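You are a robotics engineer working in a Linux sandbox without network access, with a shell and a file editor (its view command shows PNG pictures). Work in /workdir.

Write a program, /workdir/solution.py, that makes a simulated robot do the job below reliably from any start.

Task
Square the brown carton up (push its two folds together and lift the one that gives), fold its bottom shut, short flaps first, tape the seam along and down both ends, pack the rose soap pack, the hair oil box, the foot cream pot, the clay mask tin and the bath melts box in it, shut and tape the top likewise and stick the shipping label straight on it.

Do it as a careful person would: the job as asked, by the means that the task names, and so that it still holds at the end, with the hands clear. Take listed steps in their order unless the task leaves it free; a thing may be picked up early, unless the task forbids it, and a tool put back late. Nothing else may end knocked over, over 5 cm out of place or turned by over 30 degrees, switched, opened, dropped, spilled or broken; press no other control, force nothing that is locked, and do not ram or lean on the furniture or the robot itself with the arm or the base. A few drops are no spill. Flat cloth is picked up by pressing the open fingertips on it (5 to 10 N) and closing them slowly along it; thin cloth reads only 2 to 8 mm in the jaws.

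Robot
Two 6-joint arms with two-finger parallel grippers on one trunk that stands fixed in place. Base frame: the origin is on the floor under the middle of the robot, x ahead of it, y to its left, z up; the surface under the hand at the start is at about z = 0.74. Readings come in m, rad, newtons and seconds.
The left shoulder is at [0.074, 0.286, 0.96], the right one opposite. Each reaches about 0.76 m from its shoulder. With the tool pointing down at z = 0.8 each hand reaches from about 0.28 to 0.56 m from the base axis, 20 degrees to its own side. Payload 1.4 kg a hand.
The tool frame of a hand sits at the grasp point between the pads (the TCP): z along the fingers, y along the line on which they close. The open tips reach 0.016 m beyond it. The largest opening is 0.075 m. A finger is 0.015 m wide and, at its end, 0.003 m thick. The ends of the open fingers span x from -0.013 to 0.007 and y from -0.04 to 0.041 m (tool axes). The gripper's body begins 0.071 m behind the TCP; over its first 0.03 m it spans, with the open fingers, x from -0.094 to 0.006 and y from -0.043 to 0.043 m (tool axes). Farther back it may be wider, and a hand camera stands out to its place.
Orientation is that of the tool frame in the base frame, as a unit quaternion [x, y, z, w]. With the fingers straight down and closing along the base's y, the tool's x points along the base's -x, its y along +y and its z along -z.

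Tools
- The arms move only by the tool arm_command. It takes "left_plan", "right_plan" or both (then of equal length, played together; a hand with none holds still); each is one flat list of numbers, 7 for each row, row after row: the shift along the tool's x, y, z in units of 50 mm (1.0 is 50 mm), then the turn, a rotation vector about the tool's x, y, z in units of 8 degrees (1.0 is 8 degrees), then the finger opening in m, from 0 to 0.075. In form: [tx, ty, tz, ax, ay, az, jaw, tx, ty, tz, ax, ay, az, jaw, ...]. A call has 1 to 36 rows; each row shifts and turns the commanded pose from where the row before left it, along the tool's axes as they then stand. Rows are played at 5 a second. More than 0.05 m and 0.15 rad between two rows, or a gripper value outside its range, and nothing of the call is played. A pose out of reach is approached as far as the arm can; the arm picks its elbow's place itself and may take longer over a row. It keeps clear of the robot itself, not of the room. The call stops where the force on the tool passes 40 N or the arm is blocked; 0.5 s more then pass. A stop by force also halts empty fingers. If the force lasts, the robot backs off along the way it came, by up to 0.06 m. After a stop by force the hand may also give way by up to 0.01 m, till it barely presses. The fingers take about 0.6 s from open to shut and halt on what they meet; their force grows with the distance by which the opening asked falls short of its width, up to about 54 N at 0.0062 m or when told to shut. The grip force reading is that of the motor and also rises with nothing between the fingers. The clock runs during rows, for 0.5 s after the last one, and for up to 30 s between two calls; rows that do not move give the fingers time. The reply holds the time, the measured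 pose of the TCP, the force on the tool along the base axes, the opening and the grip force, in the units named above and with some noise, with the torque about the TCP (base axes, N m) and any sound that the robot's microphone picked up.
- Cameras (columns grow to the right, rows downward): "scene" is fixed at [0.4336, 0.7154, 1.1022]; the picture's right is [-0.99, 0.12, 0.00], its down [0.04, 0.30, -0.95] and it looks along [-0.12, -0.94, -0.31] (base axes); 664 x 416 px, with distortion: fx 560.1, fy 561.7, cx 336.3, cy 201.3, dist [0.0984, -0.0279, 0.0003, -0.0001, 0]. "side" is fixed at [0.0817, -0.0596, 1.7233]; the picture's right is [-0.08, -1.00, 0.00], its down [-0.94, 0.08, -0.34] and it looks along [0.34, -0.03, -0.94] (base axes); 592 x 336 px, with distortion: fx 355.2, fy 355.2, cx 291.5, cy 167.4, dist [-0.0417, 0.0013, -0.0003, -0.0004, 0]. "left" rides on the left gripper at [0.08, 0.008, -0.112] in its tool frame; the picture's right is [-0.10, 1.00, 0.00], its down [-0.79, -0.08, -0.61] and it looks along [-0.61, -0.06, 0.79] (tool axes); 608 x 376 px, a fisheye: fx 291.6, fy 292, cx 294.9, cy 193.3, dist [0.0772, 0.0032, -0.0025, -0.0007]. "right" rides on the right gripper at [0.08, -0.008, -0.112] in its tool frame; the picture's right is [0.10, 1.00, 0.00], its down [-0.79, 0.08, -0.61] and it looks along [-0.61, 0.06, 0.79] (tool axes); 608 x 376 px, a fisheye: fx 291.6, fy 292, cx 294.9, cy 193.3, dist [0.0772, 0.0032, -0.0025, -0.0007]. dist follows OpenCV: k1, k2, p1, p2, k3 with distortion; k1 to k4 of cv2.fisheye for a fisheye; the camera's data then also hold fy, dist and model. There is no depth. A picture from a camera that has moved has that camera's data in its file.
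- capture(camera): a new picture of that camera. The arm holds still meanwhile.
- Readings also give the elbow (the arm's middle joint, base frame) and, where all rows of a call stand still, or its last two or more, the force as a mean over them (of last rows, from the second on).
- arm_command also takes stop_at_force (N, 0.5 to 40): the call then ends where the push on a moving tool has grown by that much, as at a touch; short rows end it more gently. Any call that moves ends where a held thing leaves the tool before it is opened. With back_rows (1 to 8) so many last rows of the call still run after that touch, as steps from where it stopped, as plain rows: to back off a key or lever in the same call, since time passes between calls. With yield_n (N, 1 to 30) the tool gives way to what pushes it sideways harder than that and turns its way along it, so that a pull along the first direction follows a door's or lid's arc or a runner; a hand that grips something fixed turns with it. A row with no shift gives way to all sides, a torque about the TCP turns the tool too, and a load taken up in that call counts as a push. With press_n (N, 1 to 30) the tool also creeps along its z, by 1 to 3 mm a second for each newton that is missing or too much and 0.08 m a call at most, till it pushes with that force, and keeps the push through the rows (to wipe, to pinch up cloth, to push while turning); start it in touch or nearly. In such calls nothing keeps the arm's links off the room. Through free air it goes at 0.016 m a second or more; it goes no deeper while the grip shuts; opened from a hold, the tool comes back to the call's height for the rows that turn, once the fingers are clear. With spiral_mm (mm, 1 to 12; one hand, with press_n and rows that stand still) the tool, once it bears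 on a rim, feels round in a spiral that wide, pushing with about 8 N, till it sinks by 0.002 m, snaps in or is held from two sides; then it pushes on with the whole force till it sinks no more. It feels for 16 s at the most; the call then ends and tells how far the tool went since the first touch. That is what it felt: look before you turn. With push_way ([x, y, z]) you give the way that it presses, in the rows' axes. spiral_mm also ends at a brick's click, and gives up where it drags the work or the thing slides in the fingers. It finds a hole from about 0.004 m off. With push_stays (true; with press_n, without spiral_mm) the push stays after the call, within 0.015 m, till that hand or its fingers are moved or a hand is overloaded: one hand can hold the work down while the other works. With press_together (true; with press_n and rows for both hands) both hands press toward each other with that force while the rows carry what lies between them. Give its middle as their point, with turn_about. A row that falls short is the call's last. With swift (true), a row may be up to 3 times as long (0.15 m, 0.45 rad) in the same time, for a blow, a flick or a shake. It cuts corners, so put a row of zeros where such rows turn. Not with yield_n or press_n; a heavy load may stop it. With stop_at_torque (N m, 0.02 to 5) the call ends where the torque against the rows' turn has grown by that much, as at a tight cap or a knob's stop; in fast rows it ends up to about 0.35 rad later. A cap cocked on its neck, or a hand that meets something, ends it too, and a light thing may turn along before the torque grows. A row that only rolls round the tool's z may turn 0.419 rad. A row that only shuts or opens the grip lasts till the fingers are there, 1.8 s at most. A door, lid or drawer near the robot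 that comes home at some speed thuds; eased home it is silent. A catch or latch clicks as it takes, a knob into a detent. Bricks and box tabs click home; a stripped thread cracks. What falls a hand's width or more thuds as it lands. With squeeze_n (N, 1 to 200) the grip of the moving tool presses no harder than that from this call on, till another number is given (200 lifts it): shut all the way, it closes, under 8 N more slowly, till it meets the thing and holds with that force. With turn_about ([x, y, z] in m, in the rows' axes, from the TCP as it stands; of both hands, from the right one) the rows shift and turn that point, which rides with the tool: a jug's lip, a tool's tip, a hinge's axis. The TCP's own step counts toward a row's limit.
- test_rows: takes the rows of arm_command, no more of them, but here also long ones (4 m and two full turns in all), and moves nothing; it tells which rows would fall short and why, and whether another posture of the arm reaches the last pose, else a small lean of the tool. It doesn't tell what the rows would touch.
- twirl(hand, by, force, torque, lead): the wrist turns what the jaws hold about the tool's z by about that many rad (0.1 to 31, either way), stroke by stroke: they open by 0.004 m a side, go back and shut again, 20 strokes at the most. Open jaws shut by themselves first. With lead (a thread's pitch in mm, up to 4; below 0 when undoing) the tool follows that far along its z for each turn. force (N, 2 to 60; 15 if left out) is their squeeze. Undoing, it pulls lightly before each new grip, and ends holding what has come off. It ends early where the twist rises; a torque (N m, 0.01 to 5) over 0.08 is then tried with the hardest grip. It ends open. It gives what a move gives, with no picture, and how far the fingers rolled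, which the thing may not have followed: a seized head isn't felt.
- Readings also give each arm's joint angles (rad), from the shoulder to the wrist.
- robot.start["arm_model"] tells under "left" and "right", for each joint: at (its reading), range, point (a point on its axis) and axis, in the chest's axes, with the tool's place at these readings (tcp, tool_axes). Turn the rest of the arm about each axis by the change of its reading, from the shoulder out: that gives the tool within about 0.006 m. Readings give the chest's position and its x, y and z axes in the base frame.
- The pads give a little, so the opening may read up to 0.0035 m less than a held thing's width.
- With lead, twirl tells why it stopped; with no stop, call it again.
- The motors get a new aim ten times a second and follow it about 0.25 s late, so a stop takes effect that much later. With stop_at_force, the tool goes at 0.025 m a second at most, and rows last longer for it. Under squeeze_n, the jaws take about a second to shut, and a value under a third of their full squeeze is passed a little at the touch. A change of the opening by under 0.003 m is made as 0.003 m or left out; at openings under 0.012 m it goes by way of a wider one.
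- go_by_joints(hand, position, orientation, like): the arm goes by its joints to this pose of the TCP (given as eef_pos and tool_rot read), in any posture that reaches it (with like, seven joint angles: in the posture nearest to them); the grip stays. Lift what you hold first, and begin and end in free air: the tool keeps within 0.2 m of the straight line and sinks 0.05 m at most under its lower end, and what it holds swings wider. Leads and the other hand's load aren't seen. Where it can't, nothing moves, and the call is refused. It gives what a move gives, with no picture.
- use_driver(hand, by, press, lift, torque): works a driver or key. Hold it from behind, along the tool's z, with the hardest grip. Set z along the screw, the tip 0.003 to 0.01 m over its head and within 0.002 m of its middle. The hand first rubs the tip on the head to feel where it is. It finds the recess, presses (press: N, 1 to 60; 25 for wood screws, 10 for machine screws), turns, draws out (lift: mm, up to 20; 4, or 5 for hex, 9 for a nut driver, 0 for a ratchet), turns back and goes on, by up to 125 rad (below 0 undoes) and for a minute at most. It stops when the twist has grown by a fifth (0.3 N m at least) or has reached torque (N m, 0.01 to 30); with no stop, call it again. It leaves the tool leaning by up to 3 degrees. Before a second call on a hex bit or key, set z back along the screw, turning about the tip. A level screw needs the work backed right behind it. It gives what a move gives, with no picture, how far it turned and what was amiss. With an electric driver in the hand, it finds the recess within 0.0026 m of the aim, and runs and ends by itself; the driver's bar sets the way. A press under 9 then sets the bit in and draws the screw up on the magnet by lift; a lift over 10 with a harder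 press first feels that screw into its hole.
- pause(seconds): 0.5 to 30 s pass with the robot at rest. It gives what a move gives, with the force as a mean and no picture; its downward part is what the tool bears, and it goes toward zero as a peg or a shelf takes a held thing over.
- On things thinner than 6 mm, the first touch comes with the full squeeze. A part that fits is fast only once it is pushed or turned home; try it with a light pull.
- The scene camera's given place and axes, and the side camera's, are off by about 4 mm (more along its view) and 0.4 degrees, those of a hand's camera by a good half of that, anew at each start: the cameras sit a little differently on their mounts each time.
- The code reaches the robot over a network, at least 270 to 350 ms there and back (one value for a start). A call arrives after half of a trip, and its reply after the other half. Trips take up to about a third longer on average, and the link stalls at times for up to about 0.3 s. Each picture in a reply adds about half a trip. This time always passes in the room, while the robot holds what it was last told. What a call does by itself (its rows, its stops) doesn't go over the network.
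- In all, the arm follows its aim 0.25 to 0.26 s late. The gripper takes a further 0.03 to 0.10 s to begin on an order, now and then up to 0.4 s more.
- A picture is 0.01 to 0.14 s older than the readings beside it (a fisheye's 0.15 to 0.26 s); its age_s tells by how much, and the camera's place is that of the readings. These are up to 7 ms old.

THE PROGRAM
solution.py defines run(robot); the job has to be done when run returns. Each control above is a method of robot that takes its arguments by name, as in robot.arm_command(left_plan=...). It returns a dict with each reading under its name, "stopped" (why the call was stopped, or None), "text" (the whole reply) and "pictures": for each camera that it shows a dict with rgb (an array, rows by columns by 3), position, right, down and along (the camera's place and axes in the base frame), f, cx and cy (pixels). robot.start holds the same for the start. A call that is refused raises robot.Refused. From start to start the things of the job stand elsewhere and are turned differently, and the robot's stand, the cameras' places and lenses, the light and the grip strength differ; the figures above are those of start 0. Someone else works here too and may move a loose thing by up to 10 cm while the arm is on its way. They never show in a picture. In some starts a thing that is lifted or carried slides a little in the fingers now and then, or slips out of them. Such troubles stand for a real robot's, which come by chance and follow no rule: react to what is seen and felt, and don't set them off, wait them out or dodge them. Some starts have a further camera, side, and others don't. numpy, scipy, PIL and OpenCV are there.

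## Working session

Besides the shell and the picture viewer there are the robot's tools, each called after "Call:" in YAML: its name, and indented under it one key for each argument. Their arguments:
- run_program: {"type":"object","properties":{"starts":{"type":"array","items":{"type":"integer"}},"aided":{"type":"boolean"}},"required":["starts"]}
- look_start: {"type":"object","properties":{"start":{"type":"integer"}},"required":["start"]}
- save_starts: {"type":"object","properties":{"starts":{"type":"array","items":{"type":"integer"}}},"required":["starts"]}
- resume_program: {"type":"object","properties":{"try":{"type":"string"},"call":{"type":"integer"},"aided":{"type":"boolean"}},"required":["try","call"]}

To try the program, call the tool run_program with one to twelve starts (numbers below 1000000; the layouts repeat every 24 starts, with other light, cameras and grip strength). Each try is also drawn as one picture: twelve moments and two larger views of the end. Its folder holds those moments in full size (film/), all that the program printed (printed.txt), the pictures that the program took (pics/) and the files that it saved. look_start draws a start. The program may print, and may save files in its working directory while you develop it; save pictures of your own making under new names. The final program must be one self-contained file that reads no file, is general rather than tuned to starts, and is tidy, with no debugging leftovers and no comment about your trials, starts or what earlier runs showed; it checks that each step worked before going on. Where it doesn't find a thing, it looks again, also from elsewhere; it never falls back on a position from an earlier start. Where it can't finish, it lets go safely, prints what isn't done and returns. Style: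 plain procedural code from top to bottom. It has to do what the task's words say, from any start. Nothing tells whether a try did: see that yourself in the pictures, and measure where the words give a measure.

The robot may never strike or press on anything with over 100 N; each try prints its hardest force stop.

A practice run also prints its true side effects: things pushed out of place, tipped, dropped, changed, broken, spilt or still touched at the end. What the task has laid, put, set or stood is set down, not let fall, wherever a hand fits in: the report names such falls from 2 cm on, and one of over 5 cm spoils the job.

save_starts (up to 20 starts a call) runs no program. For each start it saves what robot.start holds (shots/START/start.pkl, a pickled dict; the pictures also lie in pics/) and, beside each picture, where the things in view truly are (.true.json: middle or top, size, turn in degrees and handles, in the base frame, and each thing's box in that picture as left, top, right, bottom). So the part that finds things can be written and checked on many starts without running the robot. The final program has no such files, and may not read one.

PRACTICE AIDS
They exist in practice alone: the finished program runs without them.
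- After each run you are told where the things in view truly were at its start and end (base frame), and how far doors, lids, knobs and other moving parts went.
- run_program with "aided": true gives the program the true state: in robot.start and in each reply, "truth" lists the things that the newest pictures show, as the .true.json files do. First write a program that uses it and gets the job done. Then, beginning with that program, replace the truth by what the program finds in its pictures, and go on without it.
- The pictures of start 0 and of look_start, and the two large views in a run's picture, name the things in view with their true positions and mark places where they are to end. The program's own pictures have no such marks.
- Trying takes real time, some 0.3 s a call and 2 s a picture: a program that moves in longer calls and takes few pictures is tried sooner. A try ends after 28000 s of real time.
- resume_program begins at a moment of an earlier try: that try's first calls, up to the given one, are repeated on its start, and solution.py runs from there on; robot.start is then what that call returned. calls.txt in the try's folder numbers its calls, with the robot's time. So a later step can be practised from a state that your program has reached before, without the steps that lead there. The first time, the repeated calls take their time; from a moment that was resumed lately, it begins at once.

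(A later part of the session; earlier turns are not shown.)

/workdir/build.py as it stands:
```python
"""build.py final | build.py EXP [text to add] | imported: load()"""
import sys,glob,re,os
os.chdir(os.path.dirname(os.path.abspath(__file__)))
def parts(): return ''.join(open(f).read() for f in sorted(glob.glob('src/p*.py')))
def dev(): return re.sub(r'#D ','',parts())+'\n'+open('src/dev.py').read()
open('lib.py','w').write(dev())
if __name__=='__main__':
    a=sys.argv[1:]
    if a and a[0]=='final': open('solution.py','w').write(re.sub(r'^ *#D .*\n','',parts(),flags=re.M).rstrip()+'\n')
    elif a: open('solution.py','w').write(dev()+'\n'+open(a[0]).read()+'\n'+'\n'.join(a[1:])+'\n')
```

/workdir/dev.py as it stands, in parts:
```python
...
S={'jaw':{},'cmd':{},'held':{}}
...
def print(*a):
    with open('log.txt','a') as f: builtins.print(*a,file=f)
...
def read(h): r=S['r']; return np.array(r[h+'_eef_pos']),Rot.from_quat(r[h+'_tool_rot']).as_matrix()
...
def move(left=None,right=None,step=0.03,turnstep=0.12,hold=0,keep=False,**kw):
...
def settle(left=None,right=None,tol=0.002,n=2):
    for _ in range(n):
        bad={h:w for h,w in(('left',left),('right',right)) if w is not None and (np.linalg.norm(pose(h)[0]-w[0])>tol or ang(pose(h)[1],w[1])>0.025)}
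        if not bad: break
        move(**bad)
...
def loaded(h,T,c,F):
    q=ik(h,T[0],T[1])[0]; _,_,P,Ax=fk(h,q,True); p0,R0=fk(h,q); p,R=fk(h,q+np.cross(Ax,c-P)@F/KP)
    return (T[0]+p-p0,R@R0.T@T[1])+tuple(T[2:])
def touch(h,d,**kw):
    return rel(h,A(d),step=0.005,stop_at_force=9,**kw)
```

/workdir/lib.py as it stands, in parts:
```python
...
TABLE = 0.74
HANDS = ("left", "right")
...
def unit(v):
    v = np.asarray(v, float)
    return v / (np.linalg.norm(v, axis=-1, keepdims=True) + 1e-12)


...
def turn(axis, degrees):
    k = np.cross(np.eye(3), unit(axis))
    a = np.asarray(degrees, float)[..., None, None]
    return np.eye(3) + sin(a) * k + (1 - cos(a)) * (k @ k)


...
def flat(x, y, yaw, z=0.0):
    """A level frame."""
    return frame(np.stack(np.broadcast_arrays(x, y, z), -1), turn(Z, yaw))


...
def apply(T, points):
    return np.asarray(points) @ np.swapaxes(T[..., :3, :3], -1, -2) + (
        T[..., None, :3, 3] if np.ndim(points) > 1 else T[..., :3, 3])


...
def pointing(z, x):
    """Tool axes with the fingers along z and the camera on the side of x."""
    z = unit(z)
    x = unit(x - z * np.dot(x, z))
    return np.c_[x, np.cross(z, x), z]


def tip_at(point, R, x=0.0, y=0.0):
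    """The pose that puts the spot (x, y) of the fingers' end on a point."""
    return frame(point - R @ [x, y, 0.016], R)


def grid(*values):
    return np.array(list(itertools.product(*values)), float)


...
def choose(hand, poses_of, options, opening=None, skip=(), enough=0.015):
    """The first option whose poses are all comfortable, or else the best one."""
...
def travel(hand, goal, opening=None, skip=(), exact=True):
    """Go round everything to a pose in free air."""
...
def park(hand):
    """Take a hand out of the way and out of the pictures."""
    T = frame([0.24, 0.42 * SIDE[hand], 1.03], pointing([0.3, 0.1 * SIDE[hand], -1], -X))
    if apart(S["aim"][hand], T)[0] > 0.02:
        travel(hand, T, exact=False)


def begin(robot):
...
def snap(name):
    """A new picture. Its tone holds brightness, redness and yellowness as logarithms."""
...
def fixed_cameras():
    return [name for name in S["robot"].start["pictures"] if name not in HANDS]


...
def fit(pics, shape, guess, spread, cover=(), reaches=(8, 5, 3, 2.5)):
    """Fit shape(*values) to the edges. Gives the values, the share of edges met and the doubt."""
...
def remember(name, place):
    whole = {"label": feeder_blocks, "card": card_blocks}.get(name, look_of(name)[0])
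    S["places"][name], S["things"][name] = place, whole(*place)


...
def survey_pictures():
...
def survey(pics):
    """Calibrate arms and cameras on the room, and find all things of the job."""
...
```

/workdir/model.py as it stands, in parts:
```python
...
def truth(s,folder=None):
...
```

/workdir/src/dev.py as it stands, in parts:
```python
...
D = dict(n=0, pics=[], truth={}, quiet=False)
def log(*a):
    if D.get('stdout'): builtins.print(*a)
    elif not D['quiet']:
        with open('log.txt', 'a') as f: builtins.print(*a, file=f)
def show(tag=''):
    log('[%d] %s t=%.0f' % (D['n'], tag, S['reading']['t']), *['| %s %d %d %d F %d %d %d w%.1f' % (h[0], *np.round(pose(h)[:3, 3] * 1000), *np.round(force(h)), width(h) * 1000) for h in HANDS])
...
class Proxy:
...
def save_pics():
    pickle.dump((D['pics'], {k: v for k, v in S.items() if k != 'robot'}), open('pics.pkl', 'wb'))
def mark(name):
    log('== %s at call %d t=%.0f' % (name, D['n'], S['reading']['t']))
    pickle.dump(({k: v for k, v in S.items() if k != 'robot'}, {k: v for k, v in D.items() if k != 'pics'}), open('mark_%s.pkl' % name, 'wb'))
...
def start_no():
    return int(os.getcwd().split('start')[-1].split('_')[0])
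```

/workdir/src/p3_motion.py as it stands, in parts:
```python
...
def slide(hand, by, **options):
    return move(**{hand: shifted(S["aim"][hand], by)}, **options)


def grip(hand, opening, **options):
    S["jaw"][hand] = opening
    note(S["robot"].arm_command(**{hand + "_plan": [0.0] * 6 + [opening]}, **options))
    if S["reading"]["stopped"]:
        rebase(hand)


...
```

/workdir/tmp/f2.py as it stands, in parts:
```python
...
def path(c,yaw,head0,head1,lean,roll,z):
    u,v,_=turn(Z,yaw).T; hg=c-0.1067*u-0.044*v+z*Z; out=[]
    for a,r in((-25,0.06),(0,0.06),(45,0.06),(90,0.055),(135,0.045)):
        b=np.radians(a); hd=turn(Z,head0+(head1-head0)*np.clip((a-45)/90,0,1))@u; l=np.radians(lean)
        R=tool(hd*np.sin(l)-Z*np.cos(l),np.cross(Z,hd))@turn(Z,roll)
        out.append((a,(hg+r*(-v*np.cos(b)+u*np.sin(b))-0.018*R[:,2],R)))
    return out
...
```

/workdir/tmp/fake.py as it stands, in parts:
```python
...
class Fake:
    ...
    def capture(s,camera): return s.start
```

```bash
cd /workdir && head -8 runs/020_start3/solution.py | cut -c1-250; sed -n 34,70p runs/020_start3/log.txt | cut -c1-120; for r in 018 019; do tail -12 runs/$r*/solution.py | cut -c1-250; grep -v carton runs/$r*/log.txt | cut -c1-100 | head -14; done; tail -14 runs/027*/solution.py | cut -c1-250; cat exp/survey.py
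```

```text
import sys; sys.path.insert(0,'/workdir')
from dev import *
def run(robot):
    init(robot); O=A([0.375,-0.105,0]); u=A([0,-1.,0]); v=A([1.,0,0])
    P=lambda s,z,t=-0.025:O+s*u+t*v+z*Z
    lean=lambda lam,phi:turn(v,lam)@tool([np.tan(np.radians(phi)),0,-1],[-1,0,0])
    def at(h,c,R,y,F=None):
        T=(c-R@[0.007,y,0.016],R); return T if F is None else loaded(h,T,c,F[0]*u+F[1]*Z)
[38] th 45 t=46 | l 348 14 756 F -1 0 5 w0.0 | r 353 -286 865 F 0 -3 -2 w75.1
   carton [0.376, -0.104, 0.742] -89.0 0 bB=0 fB=0 lB=0 rB=0 lT=0 bW=137 lW=42 rW=42
[40] th 60 t=49 | l 348 14 756 F -1 1 5 w0.0 | r 352 -253 886 F 1 -3 -2 w75.1
   carton [0.377, -0.105, 0.747] -89.0 3 bB=0 lB=0 rB=0 lT=0 rT=0 bW=126 lW=54 rW=54
[42] th 75 t=51 | l 348 14 756 F 0 -1 5 w0.0 | r 358 -210 905 F -1 -8 8 w75.1
   carton [0.38, -0.105, 0.747] -87.0 2 bB=0 fB=0 lB=0 rB=0 lT=0 bW=106 lW=73 rW=73
[44] th 90 t=53 | l 348 14 756 F -1 1 5 w0.0 | r 351 -173 903 F 0 -2 7 w75.1
   carton [0.378, -0.106, 0.743] -88.0 1 bB=0 fB=0 lB=0 rB=0 lT=0 bW=85 lW=94 rW=94
[49] th 105 t=59 | l 300 179 912 F 0 -1 -2 w0.0 | r 350 -141 897 F -2 -1 7 w75.1
   carton [0.378, -0.105, 0.742] -88.0 0 bB=0 fB=0 lB=0 rB=0 bT=0 rT=0 bW=71 rW=108
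[51] th 120 t=61 | l 300 179 912 F 1 0 -1 w0.0 | r 348 -111 882 F -2 0 3 w75.1
   carton [0.378, -0.105, 0.742] -88.0 0 bB=0 fB=0 lB=0 rB=0 bT=0 rT=0 bW=57 rW=122
[53] th 135 t=63 | l 300 179 912 F 1 0 -1 w0.0 | r 352 -117 865 F 0 2 4 w75.1
   carton [0.382, -0.13, 0.742] -88.0 0 bB=0 fB=0 rB=0 bT=0 rT=0 bW=45 lW=134 rW=134
   STOPPED stopped in row 5 (right hand): the force on the tool passed its limit at 42 N (the reading
[55] th 150 t=66 | l 300 179 912 F 0 0 1 w0.0 | r 355 -125 859 F 1 -1 6 w75.1
   carton [0.382, -0.132, 0.742] -88.0 0 bB=0 fB=0 rB=0 bT=0 fT=1 rT=0 bW=45 rW=135
   STOPPED stopped in row 6 (right hand): the force on the tool passed its limit at 60 N (the reading
[57] th 163 t=70 | l 300 179 912 F 0 0 1 w0.0 | r 357 -127 858 F 2 0 5 w75.1
   carton [0.382, -0.132, 0.742] -88.0 0 bB=0 fB=0 rB=0 bT=0 fT=1 rT=0 bW=45 rW=135
[60] th 150 t=72 | l 300 179 912 F -1 0 -1 w0.0 | r 355 -128 854 F -4 -4 26 w75.1
   carton [0.382, -0.132, 0.742] -88.0 0 bB=0 fB=0 rB=0 bT=0 fT=1 rT=0 bW=45 rW=135
[62] th 135 t=75 | l 300 179 912 F 0 -1 1 w0.0 | r 354 -125 866 F -2 -2 2 w75.1
   carton [0.382, -0.132, 0.742] -88.0 0 bB=0 fB=0 rB=0 bT=0 fT=1 rT=0 bW=45 rW=135
[64] th 120 t=77 | l 300 179 912 F 0 0 0 w0.0 | r 349 -133 885 F 0 1 -2 w75.1
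   carton [0.382, -0.132, 0.742] -88.0 0 bB=0 fB=0 rB=0 bT=0 rT=0 bW=55 lW=124 rW=124
[66] th 100 t=79 | l 300 179 912 F 0 0 0 w0.0 | r 350 -178 906 F 2 0 0 w75.1
   carton [0.382, -0.132, 0.742] -88.0 0 bB=0 fB=0 rB=0 bT=0 rT=0 bW=75 lW=104 rW=104
[68]  t=81 | l 300 179 912 F 0 0 -1 w0.0 | r 355 -208 955 F 0 0 -2 w75.1
   carton [0.382, -0.132, 0.742] -88.0 0 bB=0 fB=0 lB=0 rB=0 bT=0 rT=0 bW=87 rW=92
   carton [0.382, -0.132, 0.742] -88.0 0 bB=0 lB=0 rB=0 bT=0 rT=0 bW=87 lW=92 rW=92
    move(left=Lf(2),right=K(2,0.0115,25,(-2,0)),step=0.005,keep=True); show('in'); look()
    for th,d,lam,F in((2,0.0115,25,14),(6,0.0115,25,14),(12,0.0115,25,12),(20,0.0115,25,8),(30,0.012,25,5),(45,0.016,22,4),(60,0.02,19,4)):
        move(left=Lf(F),right=K(th,d,lam,(-F,0)),step=0.01,keep=True); show('th %d'%th); look()
    for th in(75,90):
        move(right=K(th,0.02,None,(-4,-3 if th<80 else -8)),step=0.01,keep=True); show('th %d'%th); look()
    cap('scene'); rel('left',A([-0.02,0.06,0.06])); rel('left',A([-0.03,0.1,0.1]))
    for th,d,sh,F in((105,0.02,0,(-2,-8)),(120,0.018,0,(-1,-6)),(135,0.014,0.04,(0,-3)),(150,0.011,0.09,(0,-3)),(163,0.007,0.125,(0,-3))):
        move(right=K(th,d,None,F,sh),step=0.01,keep=True); show('th %d'%th); look()
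    cap('scene')
    for th,d,sh in((150,0.011,0.09),(135,0.014,0.04),(120,0.014,0.02),(100,0.014,0.02)):
        move(right=K(th,d,None,None,sh),step=0.01,keep=True); show('th %d'%th); look()
    rel('right',A([0,-0.03,0.05])); show(); look(); S['r']=robot.pause(seconds=10); S['n']+=1; look(); cap('scene')
[8]  t=14 | l 374 18 767 F 0 0 1 w0.0 | r 366 -339 788 F -8 1 35 w73.4
   STOPPED stopped in row 4 (left hand): the force on the tool changed by as much as was asked; the 
[9] touch t=16 | l 370 20 757 F 0 1 1 w0.0 | r 367 -337 794 F -3 2 12 w74.5
   STOPPED stopped in row 3 (right hand): the force on the tool changed by as much as was asked; the
[10] touch t=17 | l 370 20 757 F -1 1 2 w0.0 | r 365 -336 793 F 2 -1 0 w75.1
[-0.002 -0.     0.003] [-0.007  0.01   0.022]
[13]  t=21 | l 370 20 757 F 0 0 -1 w0.0 | r 364 -334 787 F -6 1 24 w73.7
[15] in t=23 | l 370 10 758 F -3 9 10 w0.0 | r 364 -328 783 F -3 -5 25 w74.5
[17] th 2 t=26 | l 369 6 761 F -1 19 9 w0.0 | r 361 -324 783 F -2 -15 25 w75.1
[19] th 6 t=28 | l 369 6 761 F 0 16 7 w0.0 | r 363 -324 786 F 0 -16 9 w75.1
[21] th 12 t=29 | l 375 -19 774 F -1 1 0 w0.0 | r 362 -299 808 F 0 -1 -2 w75.1
[23] th 20 t=31 | l 373 -14 770 F 0 1 1 w0.0 | r 367 -300 826 F 0 -1 -2 w75.1
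[25] th 30 t=33 | l 372 -7 765 F -3 2 2 w0.0 | r 370 -297 846 F 3 -1 -1 w75.1
[27] th 45 t=35 | l 370 -3 762 F 0 0 1 w0.0 | r 371 -275 869 F 0 0 -2 w75.1
    move(left=Lf(2),right=K(2,0.0115,25,(-2,0)),step=0.005,keep=True); show('in'); look()
    for th,d,lam,F in((2,0.0115,25,14),(6,0.0115,25,14),(12,0.0115,25,12),(20,0.0115,25,8),(30,0.012,25,5),(45,0.016,22,4),(60,0.02,19,4)):
        move(left=Lf(F),right=K(th,d,lam,(-F,0)),step=0.01,keep=True); show('th %d'%th); look()
    for th in(75,90):
        move(right=K(th,0.02,None,(-4,-3 if th<80 else -8)),step=0.01,keep=True); show('th %d'%th); look()
    cap('scene'); rel('left',A([-0.02,0.06,0.06])); rel('left',A([-0.03,0.1,0.1]))
    for th,d,sh,F in((105,0.02,0,(-2,-8)),(120,0.018,0,(-1,-6)),(135,0.014,0.04,(0,-3)),(150,0.011,0.09,(0,-3)),(163,0.007,0.125,(0,-3))):
        move(right=K(th,d,None,F,sh),step=0.01,keep=True); show('th %d'%th); look()
    cap('scene')
    for th,d,sh in((150,0.011,0.09),(135,0.014,0.04),(120,0.014,0.02),(100,0.014,0.02)):
        move(right=K(th,d,None,None,sh),step=0.01,keep=True); show('th %d'%th); look()
    rel('right',A([0,-0.03,0.05])); show(); look(); S['r']=robot.pause(seconds=10); S['n']+=1; look(); cap('scene')
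[8]  t=14 | l 345 21 764 F 1 -1 0 w0.0 | r 347 -346 783 F 1 0 -1 w75.1
   STOPPED stopped in row 4 (left hand): the force on the tool changed by as much as was asked; the 
[9] touch t=16 | l 343 20 757 F 2 2 4 w0.0 | r 346 -346 782 F 0 0 -1 w75.1
   STOPPED stopped in row 4 (right hand): the force on the tool changed by as much as was asked; the
[10] touch t=18 | l 343 20 757 F 0 2 3 w0.0 | r 346 -344 775 F 0 -1 0 w75.1
[-0.003  0.     0.003] [0.002 0.001 0.003]
[11]  t=19 | l 346 19 758 F -2 1 1 w0.0 | r 345 -345 775 F 2 -2 5 w74.8
[13] in t=21 | l 345 11 757 F -3 3 2 w0.0 | r 345 -341 773 F -2 -8 10 w75.1
[15] th 2 t=23 | l 346 4 762 F -1 12 1 w0.0 | r 341 -327 775 F -2 -15 15 w75.1
[17] th 6 t=25 | l 346 5 761 F -2 12 1 w0.0 | r 343 -326 783 F 0 -11 -3 w75.1
[19] th 12 t=27 | l 346 6 760 F -4 11 2 w0.0 | r 344 -326 796 F 0 -11 0 w75.1
[21] th 20 t=29 | l 347 8 759 F 1 6 5 w0.0 | r 348 -323 818 F 2 -8 -2 w75.1
[23] th 30 t=31 | l 345 11 757 F 2 5 7 w0.0 | r 349 -317 839 F 1 -7 -1 w75.1
[25] th 45 t=33 | l 345 11 757 F 2 5 6 w0.0 | r 357 -304 865 F 1 -12 1 w75.1
def run(robot):
    init(robot,n=72); c,yaw=tube(); u,v,_=turn(Z,yaw).T; c[2]=0
    jgo('right',(A([0.3,-0.45,0.98]),tool([0.3,-0.1,-1],[-1,0,0])),floor=0.93)
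    h0=c-0.048*v+0.895*Z; dn=-0.022*Z
    jgo('left',flap_pose(h0+dn,yaw,25,back=0.09),jaw=0.05); cap('left')
    go(left=flap_pose(h0+dn,yaw,25)); show('in'); look('left')
    go(left=flap_pose(h0,yaw,25)+(0.012,),step=0.005); show('up'); look('left')
    grip('left',0); show('pinch'); look(); cap('scene')
    y2=-58; c2=c+0.02*u; v2=turn(Z,y2)[:,1]; h1=c2+0.985*Z; h2=c2+0.0785*v2+0.911*Z
    for t in(0.25,0.5,0.75,1):
        go(left=flap_pose(h0+(h1-h0)*t+0.02*np.sin(np.pi*t)*Z,yaw+(y2-yaw)*max(0,2*t-1),25+85*t)); show('t %.2f'%t); look(); cap('scene')
    for t in(0.33,0.67,1):
        go(left=flap_pose(h1+(h2-h1)*t+0.012*np.sin(np.pi*t)*Z,y2,110-20*t)); show('down %.2f'%t); look(); cap('scene')
    grip('left',0.03); go(left=flap_pose(h2,y2,90,back=0.08)); show(); look(); cap('scene'); cap('left')
def run(robot):
    begin(Proxy(robot)); t=time.time(); survey_pictures(); show('%.0f s'%(time.time()-t)); save_pics()
```

```bash
cd /workdir && cat >> src/p3_motion.py <<'E'
E
python3 - <<'E'
p='src/p3_motion.py'; s=open(p).read()
s=s.replace('''def grip(hand''','''def touch(hand, point, R, spot=(0, 0), push=None):
    """The pose that puts a spot of the fingers' end on a point, and makes it push."""
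    T = tip_at(point, R, *spot)
    return T if push is None else loaded(hand, T, push, point)


def feel(hand, way, push=7):
    """Go along a way until something is touched. Tells whether it was."""
    return not slide(hand, way, step=0.005, stop_at_force=push)


def grip(hand''')
open(p,'w').write(s)
E
cat >> src/dev.py <<'E'
def tru(cam=None):
    cam=cam or fixed_cameras()[-1]; S['robot'].capture(camera=cam); T=D['truth']; c=T.get('brown carton',{})
    log('     true',c.get('centre'),c.get('yaw'),'tilt',c.get('tilt'),*['%s=%s'%(''.join(w[0] for w in k.split()[2:]),t.get('angle',t.get('open_deg',''))) for k,t in T.items() if k.startswith('brown carton ') and 'inside' not in k])
E
grep -n "def carton" -A8 dev.py | cut -c1-260; python3 -c "
import sys; sys.path.insert(0,'.'); import model
T=model.truth(3); print(T['brown carton'],T['brown carton left wall'],T['brown carton inside'])"
```

```text
84:def carton():
85-    T=S.get('truth',{}); c=T.get('brown carton',{})
86-    nm=lambda k:k[13]+({'w':'W','b':'B','t':'T'}[k[13:].split()[1][0]])
87-    print('   carton',c.get('centre'),c.get('yaw'),c.get('tilt'),' '.join('%s=%d'%(nm(k),t['now']) for k,t in sorted(T.items(),key=lambda kv:nm(kv[0])[::-1] if 'now' in kv[1] else '') if 'now' in t))
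88-def show(tag=''):
89-    r=S['r']; print('[%d] %s t=%.0f'%(S['n'],tag,r['t']),*['| %s %d %d %d F %d %d %d w%.1f'%(h[0],*np.round(pose(h)[0]*1000),*np.round(force(h)),width(h)*1000) for h in HANDS])
90-def tip(t,R,jaw=None): return (np.array(t,float)-0.016*R[:,2],R)+(() if jaw is None else (jaw,))
91-def look(c='side',tag=None): cap(c,tag); carton(); return S.get('truth')
92-def viewpose(h,eye,target,prefer=None):
{'name': 'brown carton', 'centre': [0.375, -0.105, 0.742], 'size': [0.21, 0.096, 0.004], 'yaw': -90.0, 'tilt': 0, 'foot_top_z': [0.74, 0.743]} {'name': 'brown carton left wall', 'centre': [0.375, -0.075, 0.748], 'moves': 'turns', 'axis': [-1.0, 0.0, 0.0], 'pivot': [0.375, -0.15, 0.749], 'now': 2.0, 'shut_open': [90.0, 0.0], 'box': [223, 101, 336, 165]} {'name': 'brown carton inside', 'top': [0.333, -0.105, 0.818], 'size': [0.198, 0.138], 'yaw': -90.0}
```

```bash
cd /workdir && python3 - <<'E'
p='src/dev.py'; s=open(p).read()
s=s[:s.index("def tru(")]+'''def tru(cam='scene'):
    S['robot'].capture(camera=cam); T=D['truth']; c=T.get('brown carton',{}); nm=lambda k:k[13]+({'w':'W','b':'B','t':'T'}[k[13:].split()[1][0]])
    log('     true',c.get('centre'),c.get('yaw'),'tilt',c.get('tilt'),' '.join('%s=%d'%(nm(k),t['now']) for k,t in sorted(T.items(),key=lambda kv:nm(kv[0])[::-1] if 'now' in kv[1] else '') if 'now' in t))
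    return T
def shear_now(T):
    for k in('right','left','back'):
        if 'brown carton %s wall'%k in T: a=T['brown carton %s wall'%k]['now']; return 180-a if k=='back' else a
    return 0
'''
open(p,'w').write(s)
E
cat > exp/pop.py <<'E'
def pop(lean, dz, lift=0.105):
    C = flat(*S["places"]["carton"], TABLE); u, v, _ = C[:3, :3].T
    def tool(lean, out): return turn(v, lean) @ pointing(np.tan(np.radians(out)) * v - Z, -v)
    def stop(out, t, lean, s=-0.107, z=0.002, push=None): return touch("left", apply(C, [s, t, z]), tool(-lean, out), (0.007, -0.003), push)
    def tip(out, t, s, z, push=None): return touch("right", apply(C, [s, t, z]), tool(lean, out), (0.007, 0.009), push)
    def left_poses(out, t, lean): return [stop(out, t, lean, -0.115, z) for z in (0.012, 0.1)]
    def right_poses(out, t): return [tip(out, t, 0.265, 0.012), tip(out, t, 0.265, 0.1), tip(out, t, 0.2, 0.12)]
    L, _ = choose("left", left_poses, grid([15, 30, 45], [-0.02, -0.04, 0.02], [30, 45, 20]), 0, ("carton", "table", "arm"), 0.008)
    R, _ = choose("right", right_poses, grid([20, 35, 5], [-0.02, -0.04, 0.02]), 0.012, ("carton", "table", "arm"), 0.008)
    travel("left", stop(*L, -0.117, 0.06), 0.0); travel("right", tip(*R, 0.268, 0.08), 0.012)
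    move(stop(*L, -0.117, 0.012), tip(*R, 0.268, 0.012)); settle(*HANDS)
    move(stop(*L, -0.115, 0.0015), tip(*R, 0.266, 0.007 + dz), step=0.005); settle(*HANDS, within=0.001); show('down')
    def both(z, F, **kw):
        s = np.sqrt(0.36 ** 2 - z ** 2) - 0.105; d = unit([s + 0.105, 0, z]) @ C[:3, :3].T
        return stop(*L, push=F * u * 0.9), tip(*R, s, z + 0.007 + dz, -F * d)
    move(*both(0, 5), step=0.005); show('in'); tru()
    for z in (0.02, lift): move(*both(z, 6), step=0.015)
    show('lifted'); ok = shear_now(tru()) > 15
    for F in (9, 12, 15, 18, 22, 26, 30):
        if ok: break
        move(*both(lift, F), step=0.006); show('F %d' % F); ok = shear_now(tru()) > 15
    move(*both(lift, 4), step=0.01); move(*both(0.03, 3), step=0.02)
    move(stop(*L, -0.12, 0.01), tip(*R, 0.27, 0.03)); move(stop(*L, -0.12, 0.1), tip(*R, 0.27, 0.1)); tru()
    return ok
def run(robot):
    begin(Proxy(robot)); survey(survey_pictures()); mark('survey'); save_pics()
    V = [(28, 0.0), (10, -0.004), (28, -0.004)]; k = ORDER.index(start_no())
    for i in range(3):
        log('VARIANT', V[(k + i) % 3])
        if pop(*V[(k + i) % 3]): break
        for h in HANDS: park(h)
        pics = [snap(c) for c in fixed_cameras()]; remember('carton', fit(pics, flat_carton, S['places']['carton'], (0.02, 0.02, 5))[0])
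ORDER=[3,6,0,17,1,2]
E
python3 build.py exp/pop.py
```

```text
(no output)
```

Call:
run_program:
  starts: [3,6,0,17]
  aided: true

```text
start 3: the program ran to its end; ended at 309 s after 153 calls; force stops 1, the hardest at 46 N; side effects: none; picture: runs/046_start3/film.png
truly, at the start (base frame, m): brown carton middle [0.375, -0.105, 0.742], turned -90.0 degrees; rose soap pack middle [0.257, 0.204, 0.754], turned 66.0 degrees; brown carton inside top [0.333, -0.105, 0.818], turned -90.0 degrees; hair oil box middle [0.394, 0.24, 0.757], turned -119.0 degrees; foot cream pot middle [0.347, 0.14, 0.759], turned 87.0 degrees; clay mask tin middle [0.451, 0.057, 0.754], turned 37.0 degrees; bath melts box middle [0.544, 0.042, 0.758], turned -46.0 degrees; shipping label middle [0.522, 0.182, 0.815], turned -78.0 degrees; purple face cloth middle [0.302, 0.435, 0.768], its own corners [[0.325, 0.547, 0.743], [0.36, 0.43, 0.745], [0.268, 0.32, 0.743], [0.366, 0.452, 0.786]], 21% lying open; brown carton left bottom flap middle [0.293, -0.075, 0.748], turned to 0.0 degrees (shut 90.0, open 0.0); brown carton front bottom flap middle [0.289, -0.105, 0.742], turned to 0.0 degrees (shut 90.0, open 0.0); brown carton left wall middle [0.375, -0.075, 0.748], turned to 2.0 degrees (shut 90.0, open 0.0); brown carton back bottom flap middle [0.289, -0.255, 0.751], turned to 0.0 degrees (shut 90.0, open 0.0); brown carton left top flap middle [0.457, -0.075, 0.748], turned to 0.0 degrees (shut 90.0, open 0.0); brown carton back wall middle [0.375, -0.255, 0.751], turned to 178.0 degrees (shut 90.0, open 0.0); brown carton front top flap middle [0.461, -0.105, 0.742], turned to 0.0 degrees (shut 90.0, open 0.0)
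truly, at the end (base frame, m): brown carton middle [0.377, -0.08, 0.742], turned -92.0 degrees; rose soap pack middle [0.257, 0.204, 0.754], turned 66.0 degrees; brown carton inside top [0.335, -0.078, 0.818], turned -92.0 degrees; hair oil box middle [0.394, 0.24, 0.757], turned -119.0 degrees; foot cream pot middle [0.347, 0.14, 0.759], turned 87.0 degrees; clay mask tin middle [0.451, 0.057, 0.754], turned 37.0 degrees; bath melts box middle [0.544, 0.042, 0.758], turned -46.0 degrees; shipping label middle [0.522, 0.182, 0.815], turned -78.0 degrees; brown carton left wall middle [0.379, -0.048, 0.759], turned to 10.1 degrees (shut 90.0, open 0.0); brown carton right wall middle [0.37, -0.259, 0.755], turned to 10.1 degrees (shut 90.0, open 0.0); brown carton right bottom flap middle [0.287, -0.255, 0.755], turned to -0.0 degrees (shut 90.0, open 0.0); teal tape gun middle [0.408, -0.442, 0.769], turned 15.0 degrees; brown carton left bottom flap middle [0.296, -0.045, 0.759], turned to 0.0 degrees (shut 90.0, open 0.0); brown carton back wall middle [0.371, -0.227, 0.772], turned to 169.9 degrees (shut 90.0, open 0.0); brown carton back bottom flap middle [0.285, -0.224, 0.772], turned to 0.0 degrees (shut 90.0, open 0.0); brown carton left top flap middle [0.461, -0.052, 0.759], turned to 0.0 degrees (shut 90.0, open 0.0)
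truly, parts that move: brown carton left bottom flap turns from 90 (shut) to 0 (open) degrees: 0 at the start, 0 to 0 on the way, 0 at the end; brown carton front bottom flap turns from 90 (shut) to 0 (open) degrees: 0 at the start, 0 to 0.1 on the way, 0.1 at the end; brown carton left wall turns from 90 (shut) to 0 (open) degrees: 2 at the start, 2 to 36.6 on the way, 10.1 at the end; brown carton back bottom flap turns from 90 (shut) to 0 (open) degrees: 0 at the start, 0 to 0 on the way, 0 at the end; brown carton left top flap turns from 90 (shut) to 0 (open) degrees: 0 at the start, 0 to 0 on the way, 0 at the end; brown carton back wall turns from 90 (shut) to 0 (open) degrees: 178 at the start, 143.4 to 178 on the way, 169.9 at the end; brown carton front top flap turns from 90 (shut) to 0 (open) degrees: 0 at the start, 0 to 0.3 on the way, 0.3 at the end; brown carton back top flap turns from 90 (shut) to 0 (open) degrees: 0 at the start, 0 to 0 on the way, 0 at the end

start 6: the program ran to its end; ended at 330 s after 163 calls; force stops 1, the hardest at 40 N; side effects: none; picture: runs/046_start6/film.png
truly, at the start (base frame, m): brown carton middle [0.525, -0.155, 0.742], turned -90.0 degrees; rose soap pack middle [0.443, 0.167, 0.754], turned 77.0 degrees; brown carton inside top [0.483, -0.155, 0.818], turned -90.0 degrees; hair oil box middle [0.535, 0.183, 0.757], turned 78.0 degrees; foot cream pot middle [0.4, -0.02, 0.759], turned -7.0 degrees; clay mask tin middle [0.543, 0.063, 0.754], turned 20.0 degrees; bath melts box middle [0.421, 0.079, 0.758], turned 4.0 degrees; shipping label middle [0.64, 0.115, 0.815], turned -90.0 degrees; purple face cloth middle [0.452, 0.385, 0.768], its own corners [[0.475, 0.497, 0.743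], [0.511, 0.38, 0.745], [0.418, 0.271, 0.743], [0.516, 0.402, 0.786]], 21% lying open; brown carton left bottom flap middle [0.443, -0.125, 0.748], turned to 0.0 degrees (shut 90.0, open 0.0); brown carton front bottom flap middle [0.439, -0.155, 0.742], turned to 0.0 degrees (shut 90.0, open 0.0); brown carton back bottom flap middle [0.439, -0.305, 0.751], turned to 0.0 degrees (shut 90.0, open 0.0); brown carton left wall middle [0.525, -0.125, 0.748], turned to 2.0 degrees (shut 90.0, open 0.0); brown carton right bottom flap middle [0.443, -0.335, 0.744], turned to -0.0 degrees (shut 90.0, open 0.0); brown carton back wall middle [0.525, -0.305, 0.751], turned to 178.0 degrees (shut 90.0, open 0.0); brown carton left top flap middle [0.607, -0.125, 0.748], turned to 0.0 degrees (shut 90.0, open 0.0)
truly, at the end (base frame, m): rose soap pack middle [0.443, 0.167, 0.754], turned 77.0 degrees; brown carton inside top [0.481, -0.106, 0.818], turned -88.0 degrees; hair oil box middle [0.535, 0.183, 0.757], turned 78.0 degrees; foot cream pot middle [0.396, 0.017, 0.759], turned -5.0 degrees; clay mask tin middle [0.543, 0.063, 0.754], turned 20.0 degrees; bath melts box middle [0.421, 0.079, 0.758], turned 4.0 degrees; shipping label middle [0.64, 0.115, 0.815], turned -90.0 degrees; purple face cloth middle [0.452, 0.385, 0.768], its own corners [[0.475, 0.497, 0.743], [0.511, 0.38, 0.745], [0.418, 0.271, 0.743], [0.516, 0.402, 0.786]], 21% lying open; brown carton right bottom flap middle [0.448, -0.287, 0.744], turned to -0.0 degrees (shut 90.0, open 0.0); brown carton back bottom flap middle [0.443, -0.257, 0.751], turned to 0.0 degrees (shut 90.0, open 0.0); brown carton right wall middle [0.53, -0.284, 0.744], turned to 2.0 degrees (shut 90.0, open 0.0); brown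 carton back wall middle [0.529, -0.254, 0.751], turned to 178.0 degrees (shut 90.0, open 0.0); teal tape gun middle [0.559, -0.526, 0.769], turned 10.0 degrees
truly, parts that move: brown carton left bottom flap turns from 90 (shut) to 0 (open) degrees: 0 at the start, 0 to 0 on the way, 0 at the end; brown carton front bottom flap turns from 90 (shut) to 0 (open) degrees: 0 at the start, 0 to 0 on the way, 0 at the end; brown carton back bottom flap turns from 90 (shut) to 0 (open) degrees: 0 at the start, 0 to 0 on the way, 0 at the end; brown carton left wall turns from 90 (shut) to 0 (open) degrees: 2 at the start, 2 to 2 on the way, 2 at the end; brown carton right bottom flap turns from 90 (shut) to 0 (open) degrees: -0 at the start, -0 to -0 on the way, -0 at the end; brown carton back wall turns from 90 (shut) to 0 (open) degrees: 178 at the start, 178 to 178 on the way, 178 at the end; brown carton left top flap turns from 90 (shut) to 0 (open) degrees: 0 at the start, 0 to 0 on the way, 0 at the end; brown carton right wall turns from 90 (shut) to 0 (open) degrees: 2 at the start, 2 to 2 on the way, 2 at the end

start 0: the program ran to its end; ended at 352 s after 170 calls; force stops 4, the hardest at 40 N; side effects: none; picture: runs/046_start0/film.png
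truly, at the start (base frame, m): brown carton middle [0.355, -0.184, 0.742], turned -65.0 degrees; rose soap pack middle [0.277, 0.166, 0.754], turned -105.0 degrees; brown carton inside top [0.316, -0.201, 0.818], turned -65.0 degrees; hair oil box middle [0.352, 0.128, 0.757], turned -99.0 degrees; foot cream pot middle [0.267, -0.01, 0.759], turned 115.0 degrees; clay mask tin middle [0.46, -0.009, 0.754], turned 36.0 degrees; bath melts box middle [0.569, -0.179, 0.758], turned -163.0 degrees; shipping label middle [0.459, 0.178, 0.815], turned -87.0 degrees; brown carton left wall middle [0.342, -0.156, 0.748], turned to 2.0 degrees (shut 90.0, open 0.0); brown carton left bottom flap middle [0.267, -0.191, 0.748], turned to 0.0 degrees (shut 90.0, open 0.0); brown carton front bottom flap middle [0.276, -0.22, 0.742], turned to 0.0 degrees (shut 90.0, open 0.0); brown carton left top flap middle [0.417, -0.122, 0.748], turned to 0.0 degrees (shut 90.0, open 0.0); brown carton back wall middle [0.418, -0.32, 0.751], turned to 178.0 degrees (shut 90.0, open 0.0); brown carton front top flap middle [0.433, -0.147, 0.742], turned to 0.0 degrees (shut 90.0, open 0.0); brown carton back bottom flap middle [0.339, -0.356, 0.751], turned to 0.0 degrees (shut 90.0, open 0.0); brown carton back top flap middle [0.496, -0.283, 0.751], turned to 0.0 degrees (shut 90.0, open 0.0)
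truly, at the end (base frame, m): brown carton middle [0.328, -0.14, 0.742], turned -66.0 degrees; rose soap pack middle [0.277, 0.166, 0.754], turned -105.0 degrees; brown carton inside top [0.29, -0.157, 0.818], turned -66.0 degrees; hair oil box middle [0.352, 0.128, 0.757], turned -99.0 degrees; foot cream pot middle [0.267, -0.01, 0.759], turned 115.0 degrees; clay mask tin middle [0.46, -0.009, 0.754], turned 36.0 degrees; bath melts box middle [0.569, -0.179, 0.758], turned -163.0 degrees; shipping label middle [0.459, 0.178, 0.815], turned -87.0 degrees; purple face cloth middle [0.302, 0.384, 0.768], its own corners [[0.325, 0.497, 0.743], [0.361, 0.38, 0.745], [0.268, 0.27, 0.743], [0.366, 0.402, 0.786]], 21% lying open; brown carton back bottom flap middle [0.31, -0.312, 0.751], turned to 0.0 degrees (shut 90.0, open 0.0); teal tape gun middle [0.4, -0.528, 0.769], turned 17.0 degrees; brown carton back wall middle [0.389, -0.277, 0.751], turned to 178.0 degrees (shut 90.0, open 0.0); brown carton front bottom flap middle [0.249, -0.175, 0.742], turned to 0.0 degrees (shut 90.0, open 0.0); brown carton left bottom flap middle [0.241, -0.146, 0.748], turned to 0.0 degrees (shut 90.0, open 0.0); brown carton right top flap middle [0.477, -0.272, 0.744], turned to -0.0 degrees (shut 90.0, open 0.0); brown carton back top flap middle [0.468, -0.243, 0.751], turned to 0.0 degrees (shut 90.0, open 0.0)
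truly, parts that move: brown carton left wall turns from 90 (shut) to 0 (open) degrees: 2 at the start, 2 to 2 on the way, 2 at the end; brown carton left bottom flap turns from 90 (shut) to 0 (open) degrees: 0 at the start, 0 to 0 on the way, 0 at the end; brown carton front bottom flap turns from 90 (shut) to 0 (open) degrees: 0 at the start, 0 to 0 on the way, 0 at the end; brown carton left top flap turns from 90 (shut) to 0 (open) degrees: 0 at the start, 0 to 0 on the way, 0 at the end; brown carton back wall turns from 90 (shut) to 0 (open) degrees: 178 at the start, 178 to 178 on the way, 178 at the end; brown carton front top flap turns from 90 (shut) to 0 (open) degrees: 0 at the start, 0 to 0 on the way, 0 at the end; brown carton back bottom flap turns from 90 (shut) to 0 (open) degrees: 0 at the start, 0 to 0 on the way, 0 at the end; brown carton back top flap turns from 90 (shut) to 0 (open) degrees: 0 at the start, 0 to 0 on the way, 0 at the end

start 17: the program ran to its end; ended at 343 s after 164 calls; force stops 1, the hardest at 40 N; side effects: none; picture: runs/046_start17/film.png
truly, at the start (base frame, m): brown carton middle [0.311, -0.263, 0.742], turned -98.0 degrees; rose soap pack middle [0.304, -0.029, 0.754], turned -73.0 degrees; brown carton inside top [0.27, -0.257, 0.818], turned -98.0 degrees; hair oil box middle [0.368, 0.089, 0.757], turned -26.0 degrees; foot cream pot middle [0.221, 0.026, 0.759], turned 176.0 degrees; clay mask tin middle [0.366, -0.117, 0.754], turned -179.0 degrees; bath melts box middle [0.497, -0.186, 0.758], turned -1.0 degrees; shipping label middle [0.459, -0.049, 0.815], turned -106.0 degrees; brown carton left wall middle [0.316, -0.234, 0.748], turned to 2.0 degrees (shut 90.0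, open 0.0); brown carton back wall middle [0.289, -0.412, 0.751], turned to 178.0 degrees (shut 90.0, open 0.0); brown carton front top flap middle [0.397, -0.276, 0.742], turned to 0.0 degrees (shut 90.0, open 0.0); brown carton left top flap middle [0.397, -0.246, 0.748], turned to 0.0 degrees (shut 90.0, open 0.0); brown carton back top flap middle [0.375, -0.424, 0.751], turned to 0.0 degrees (shut 90.0, open 0.0); brown carton front bottom flap middle [0.226, -0.251, 0.742], turned to 0.0 degrees (shut 90.0, open 0.0); brown carton left bottom flap middle [0.234, -0.222, 0.748], turned to 0.0 degrees (shut 90.0, open 0.0); brown carton back bottom flap middle [0.204, -0.399, 0.751], turned to 0.0 degrees (shut 90.0, open 0.0)
truly, at the end (base frame, m): brown carton middle [0.318, -0.235, 0.742], turned -102.0 degrees; rose soap pack middle [0.304, -0.029, 0.754], turned -73.0 degrees; brown carton inside top [0.277, -0.227, 0.818], turned -102.0 degrees; hair oil box middle [0.368, 0.089, 0.757], turned -26.0 degrees; foot cream pot middle [0.221, 0.026, 0.759], turned 176.0 degrees; clay mask tin middle [0.368, -0.111, 0.754], turned -178.0 degrees; bath melts box middle [0.497, -0.186, 0.758], turned -1.0 degrees; shipping label middle [0.459, -0.049, 0.815], turned -106.0 degrees; brown carton back wall middle [0.288, -0.382, 0.751], turned to 178.0 degrees (shut 90.0, open 0.0); brown carton back bottom flap middle [0.203, -0.365, 0.751], turned to 0.0 degrees (shut 90.0, open 0.0); purple face cloth middle [0.252, 0.284, 0.768], its own corners [[0.275, 0.397, 0.743], [0.311, 0.28, 0.745], [0.218, 0.17, 0.743], [0.316, 0.302, 0.786]], 21% lying open; brown carton back top flap middle [0.372, -0.4, 0.751], turned to 0.0 degrees (shut 90.0, open 0.0); teal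 tape gun middle [0.344, -0.632, 0.769], turned 8.0 degrees; brown carton front bottom flap middle [0.233, -0.218, 0.742], turned to 0.0 degrees (shut 90.0, open 0.0); brown carton left wall middle [0.324, -0.206, 0.748], turned to 2.0 degrees (shut 90.0, open 0.0); brown carton left bottom flap middle [0.243, -0.189, 0.748], turned to 0.0 degrees (shut 90.0, open 0.0)
truly, parts that move: brown carton left wall turns from 90 (shut) to 0 (open) degrees: 2 at the start, 2 to 2 on the way, 2 at the end; brown carton back wall turns from 90 (shut) to 0 (open) degrees: 178 at the start, 178 to 178 on the way, 178 at the end; brown carton front top flap turns from 90 (shut) to 0 (open) degrees: 0 at the start, 0 to 0 on the way, 0 at the end; brown carton left top flap turns from 90 (shut) to 0 (open) degrees: 0 at the start, 0 to 0 on the way, 0 at the end; brown carton back top flap turns from 90 (shut) to 0 (open) degrees: 0 at the start, 0 to 0 on the way, 0 at the end; brown carton front bottom flap turns from 90 (shut) to 0 (open) degrees: 0 at the start, 0 to 0 on the way, 0 at the end; brown carton left bottom flap turns from 90 (shut) to 0 (open) degrees: 0 at the start, 0 to 0 on the way, 0 at the end; brown carton back bottom flap turns from 90 (shut) to 0 (open) degrees: 0 at the start, 0 to 0 on the way, 0 at the end
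```

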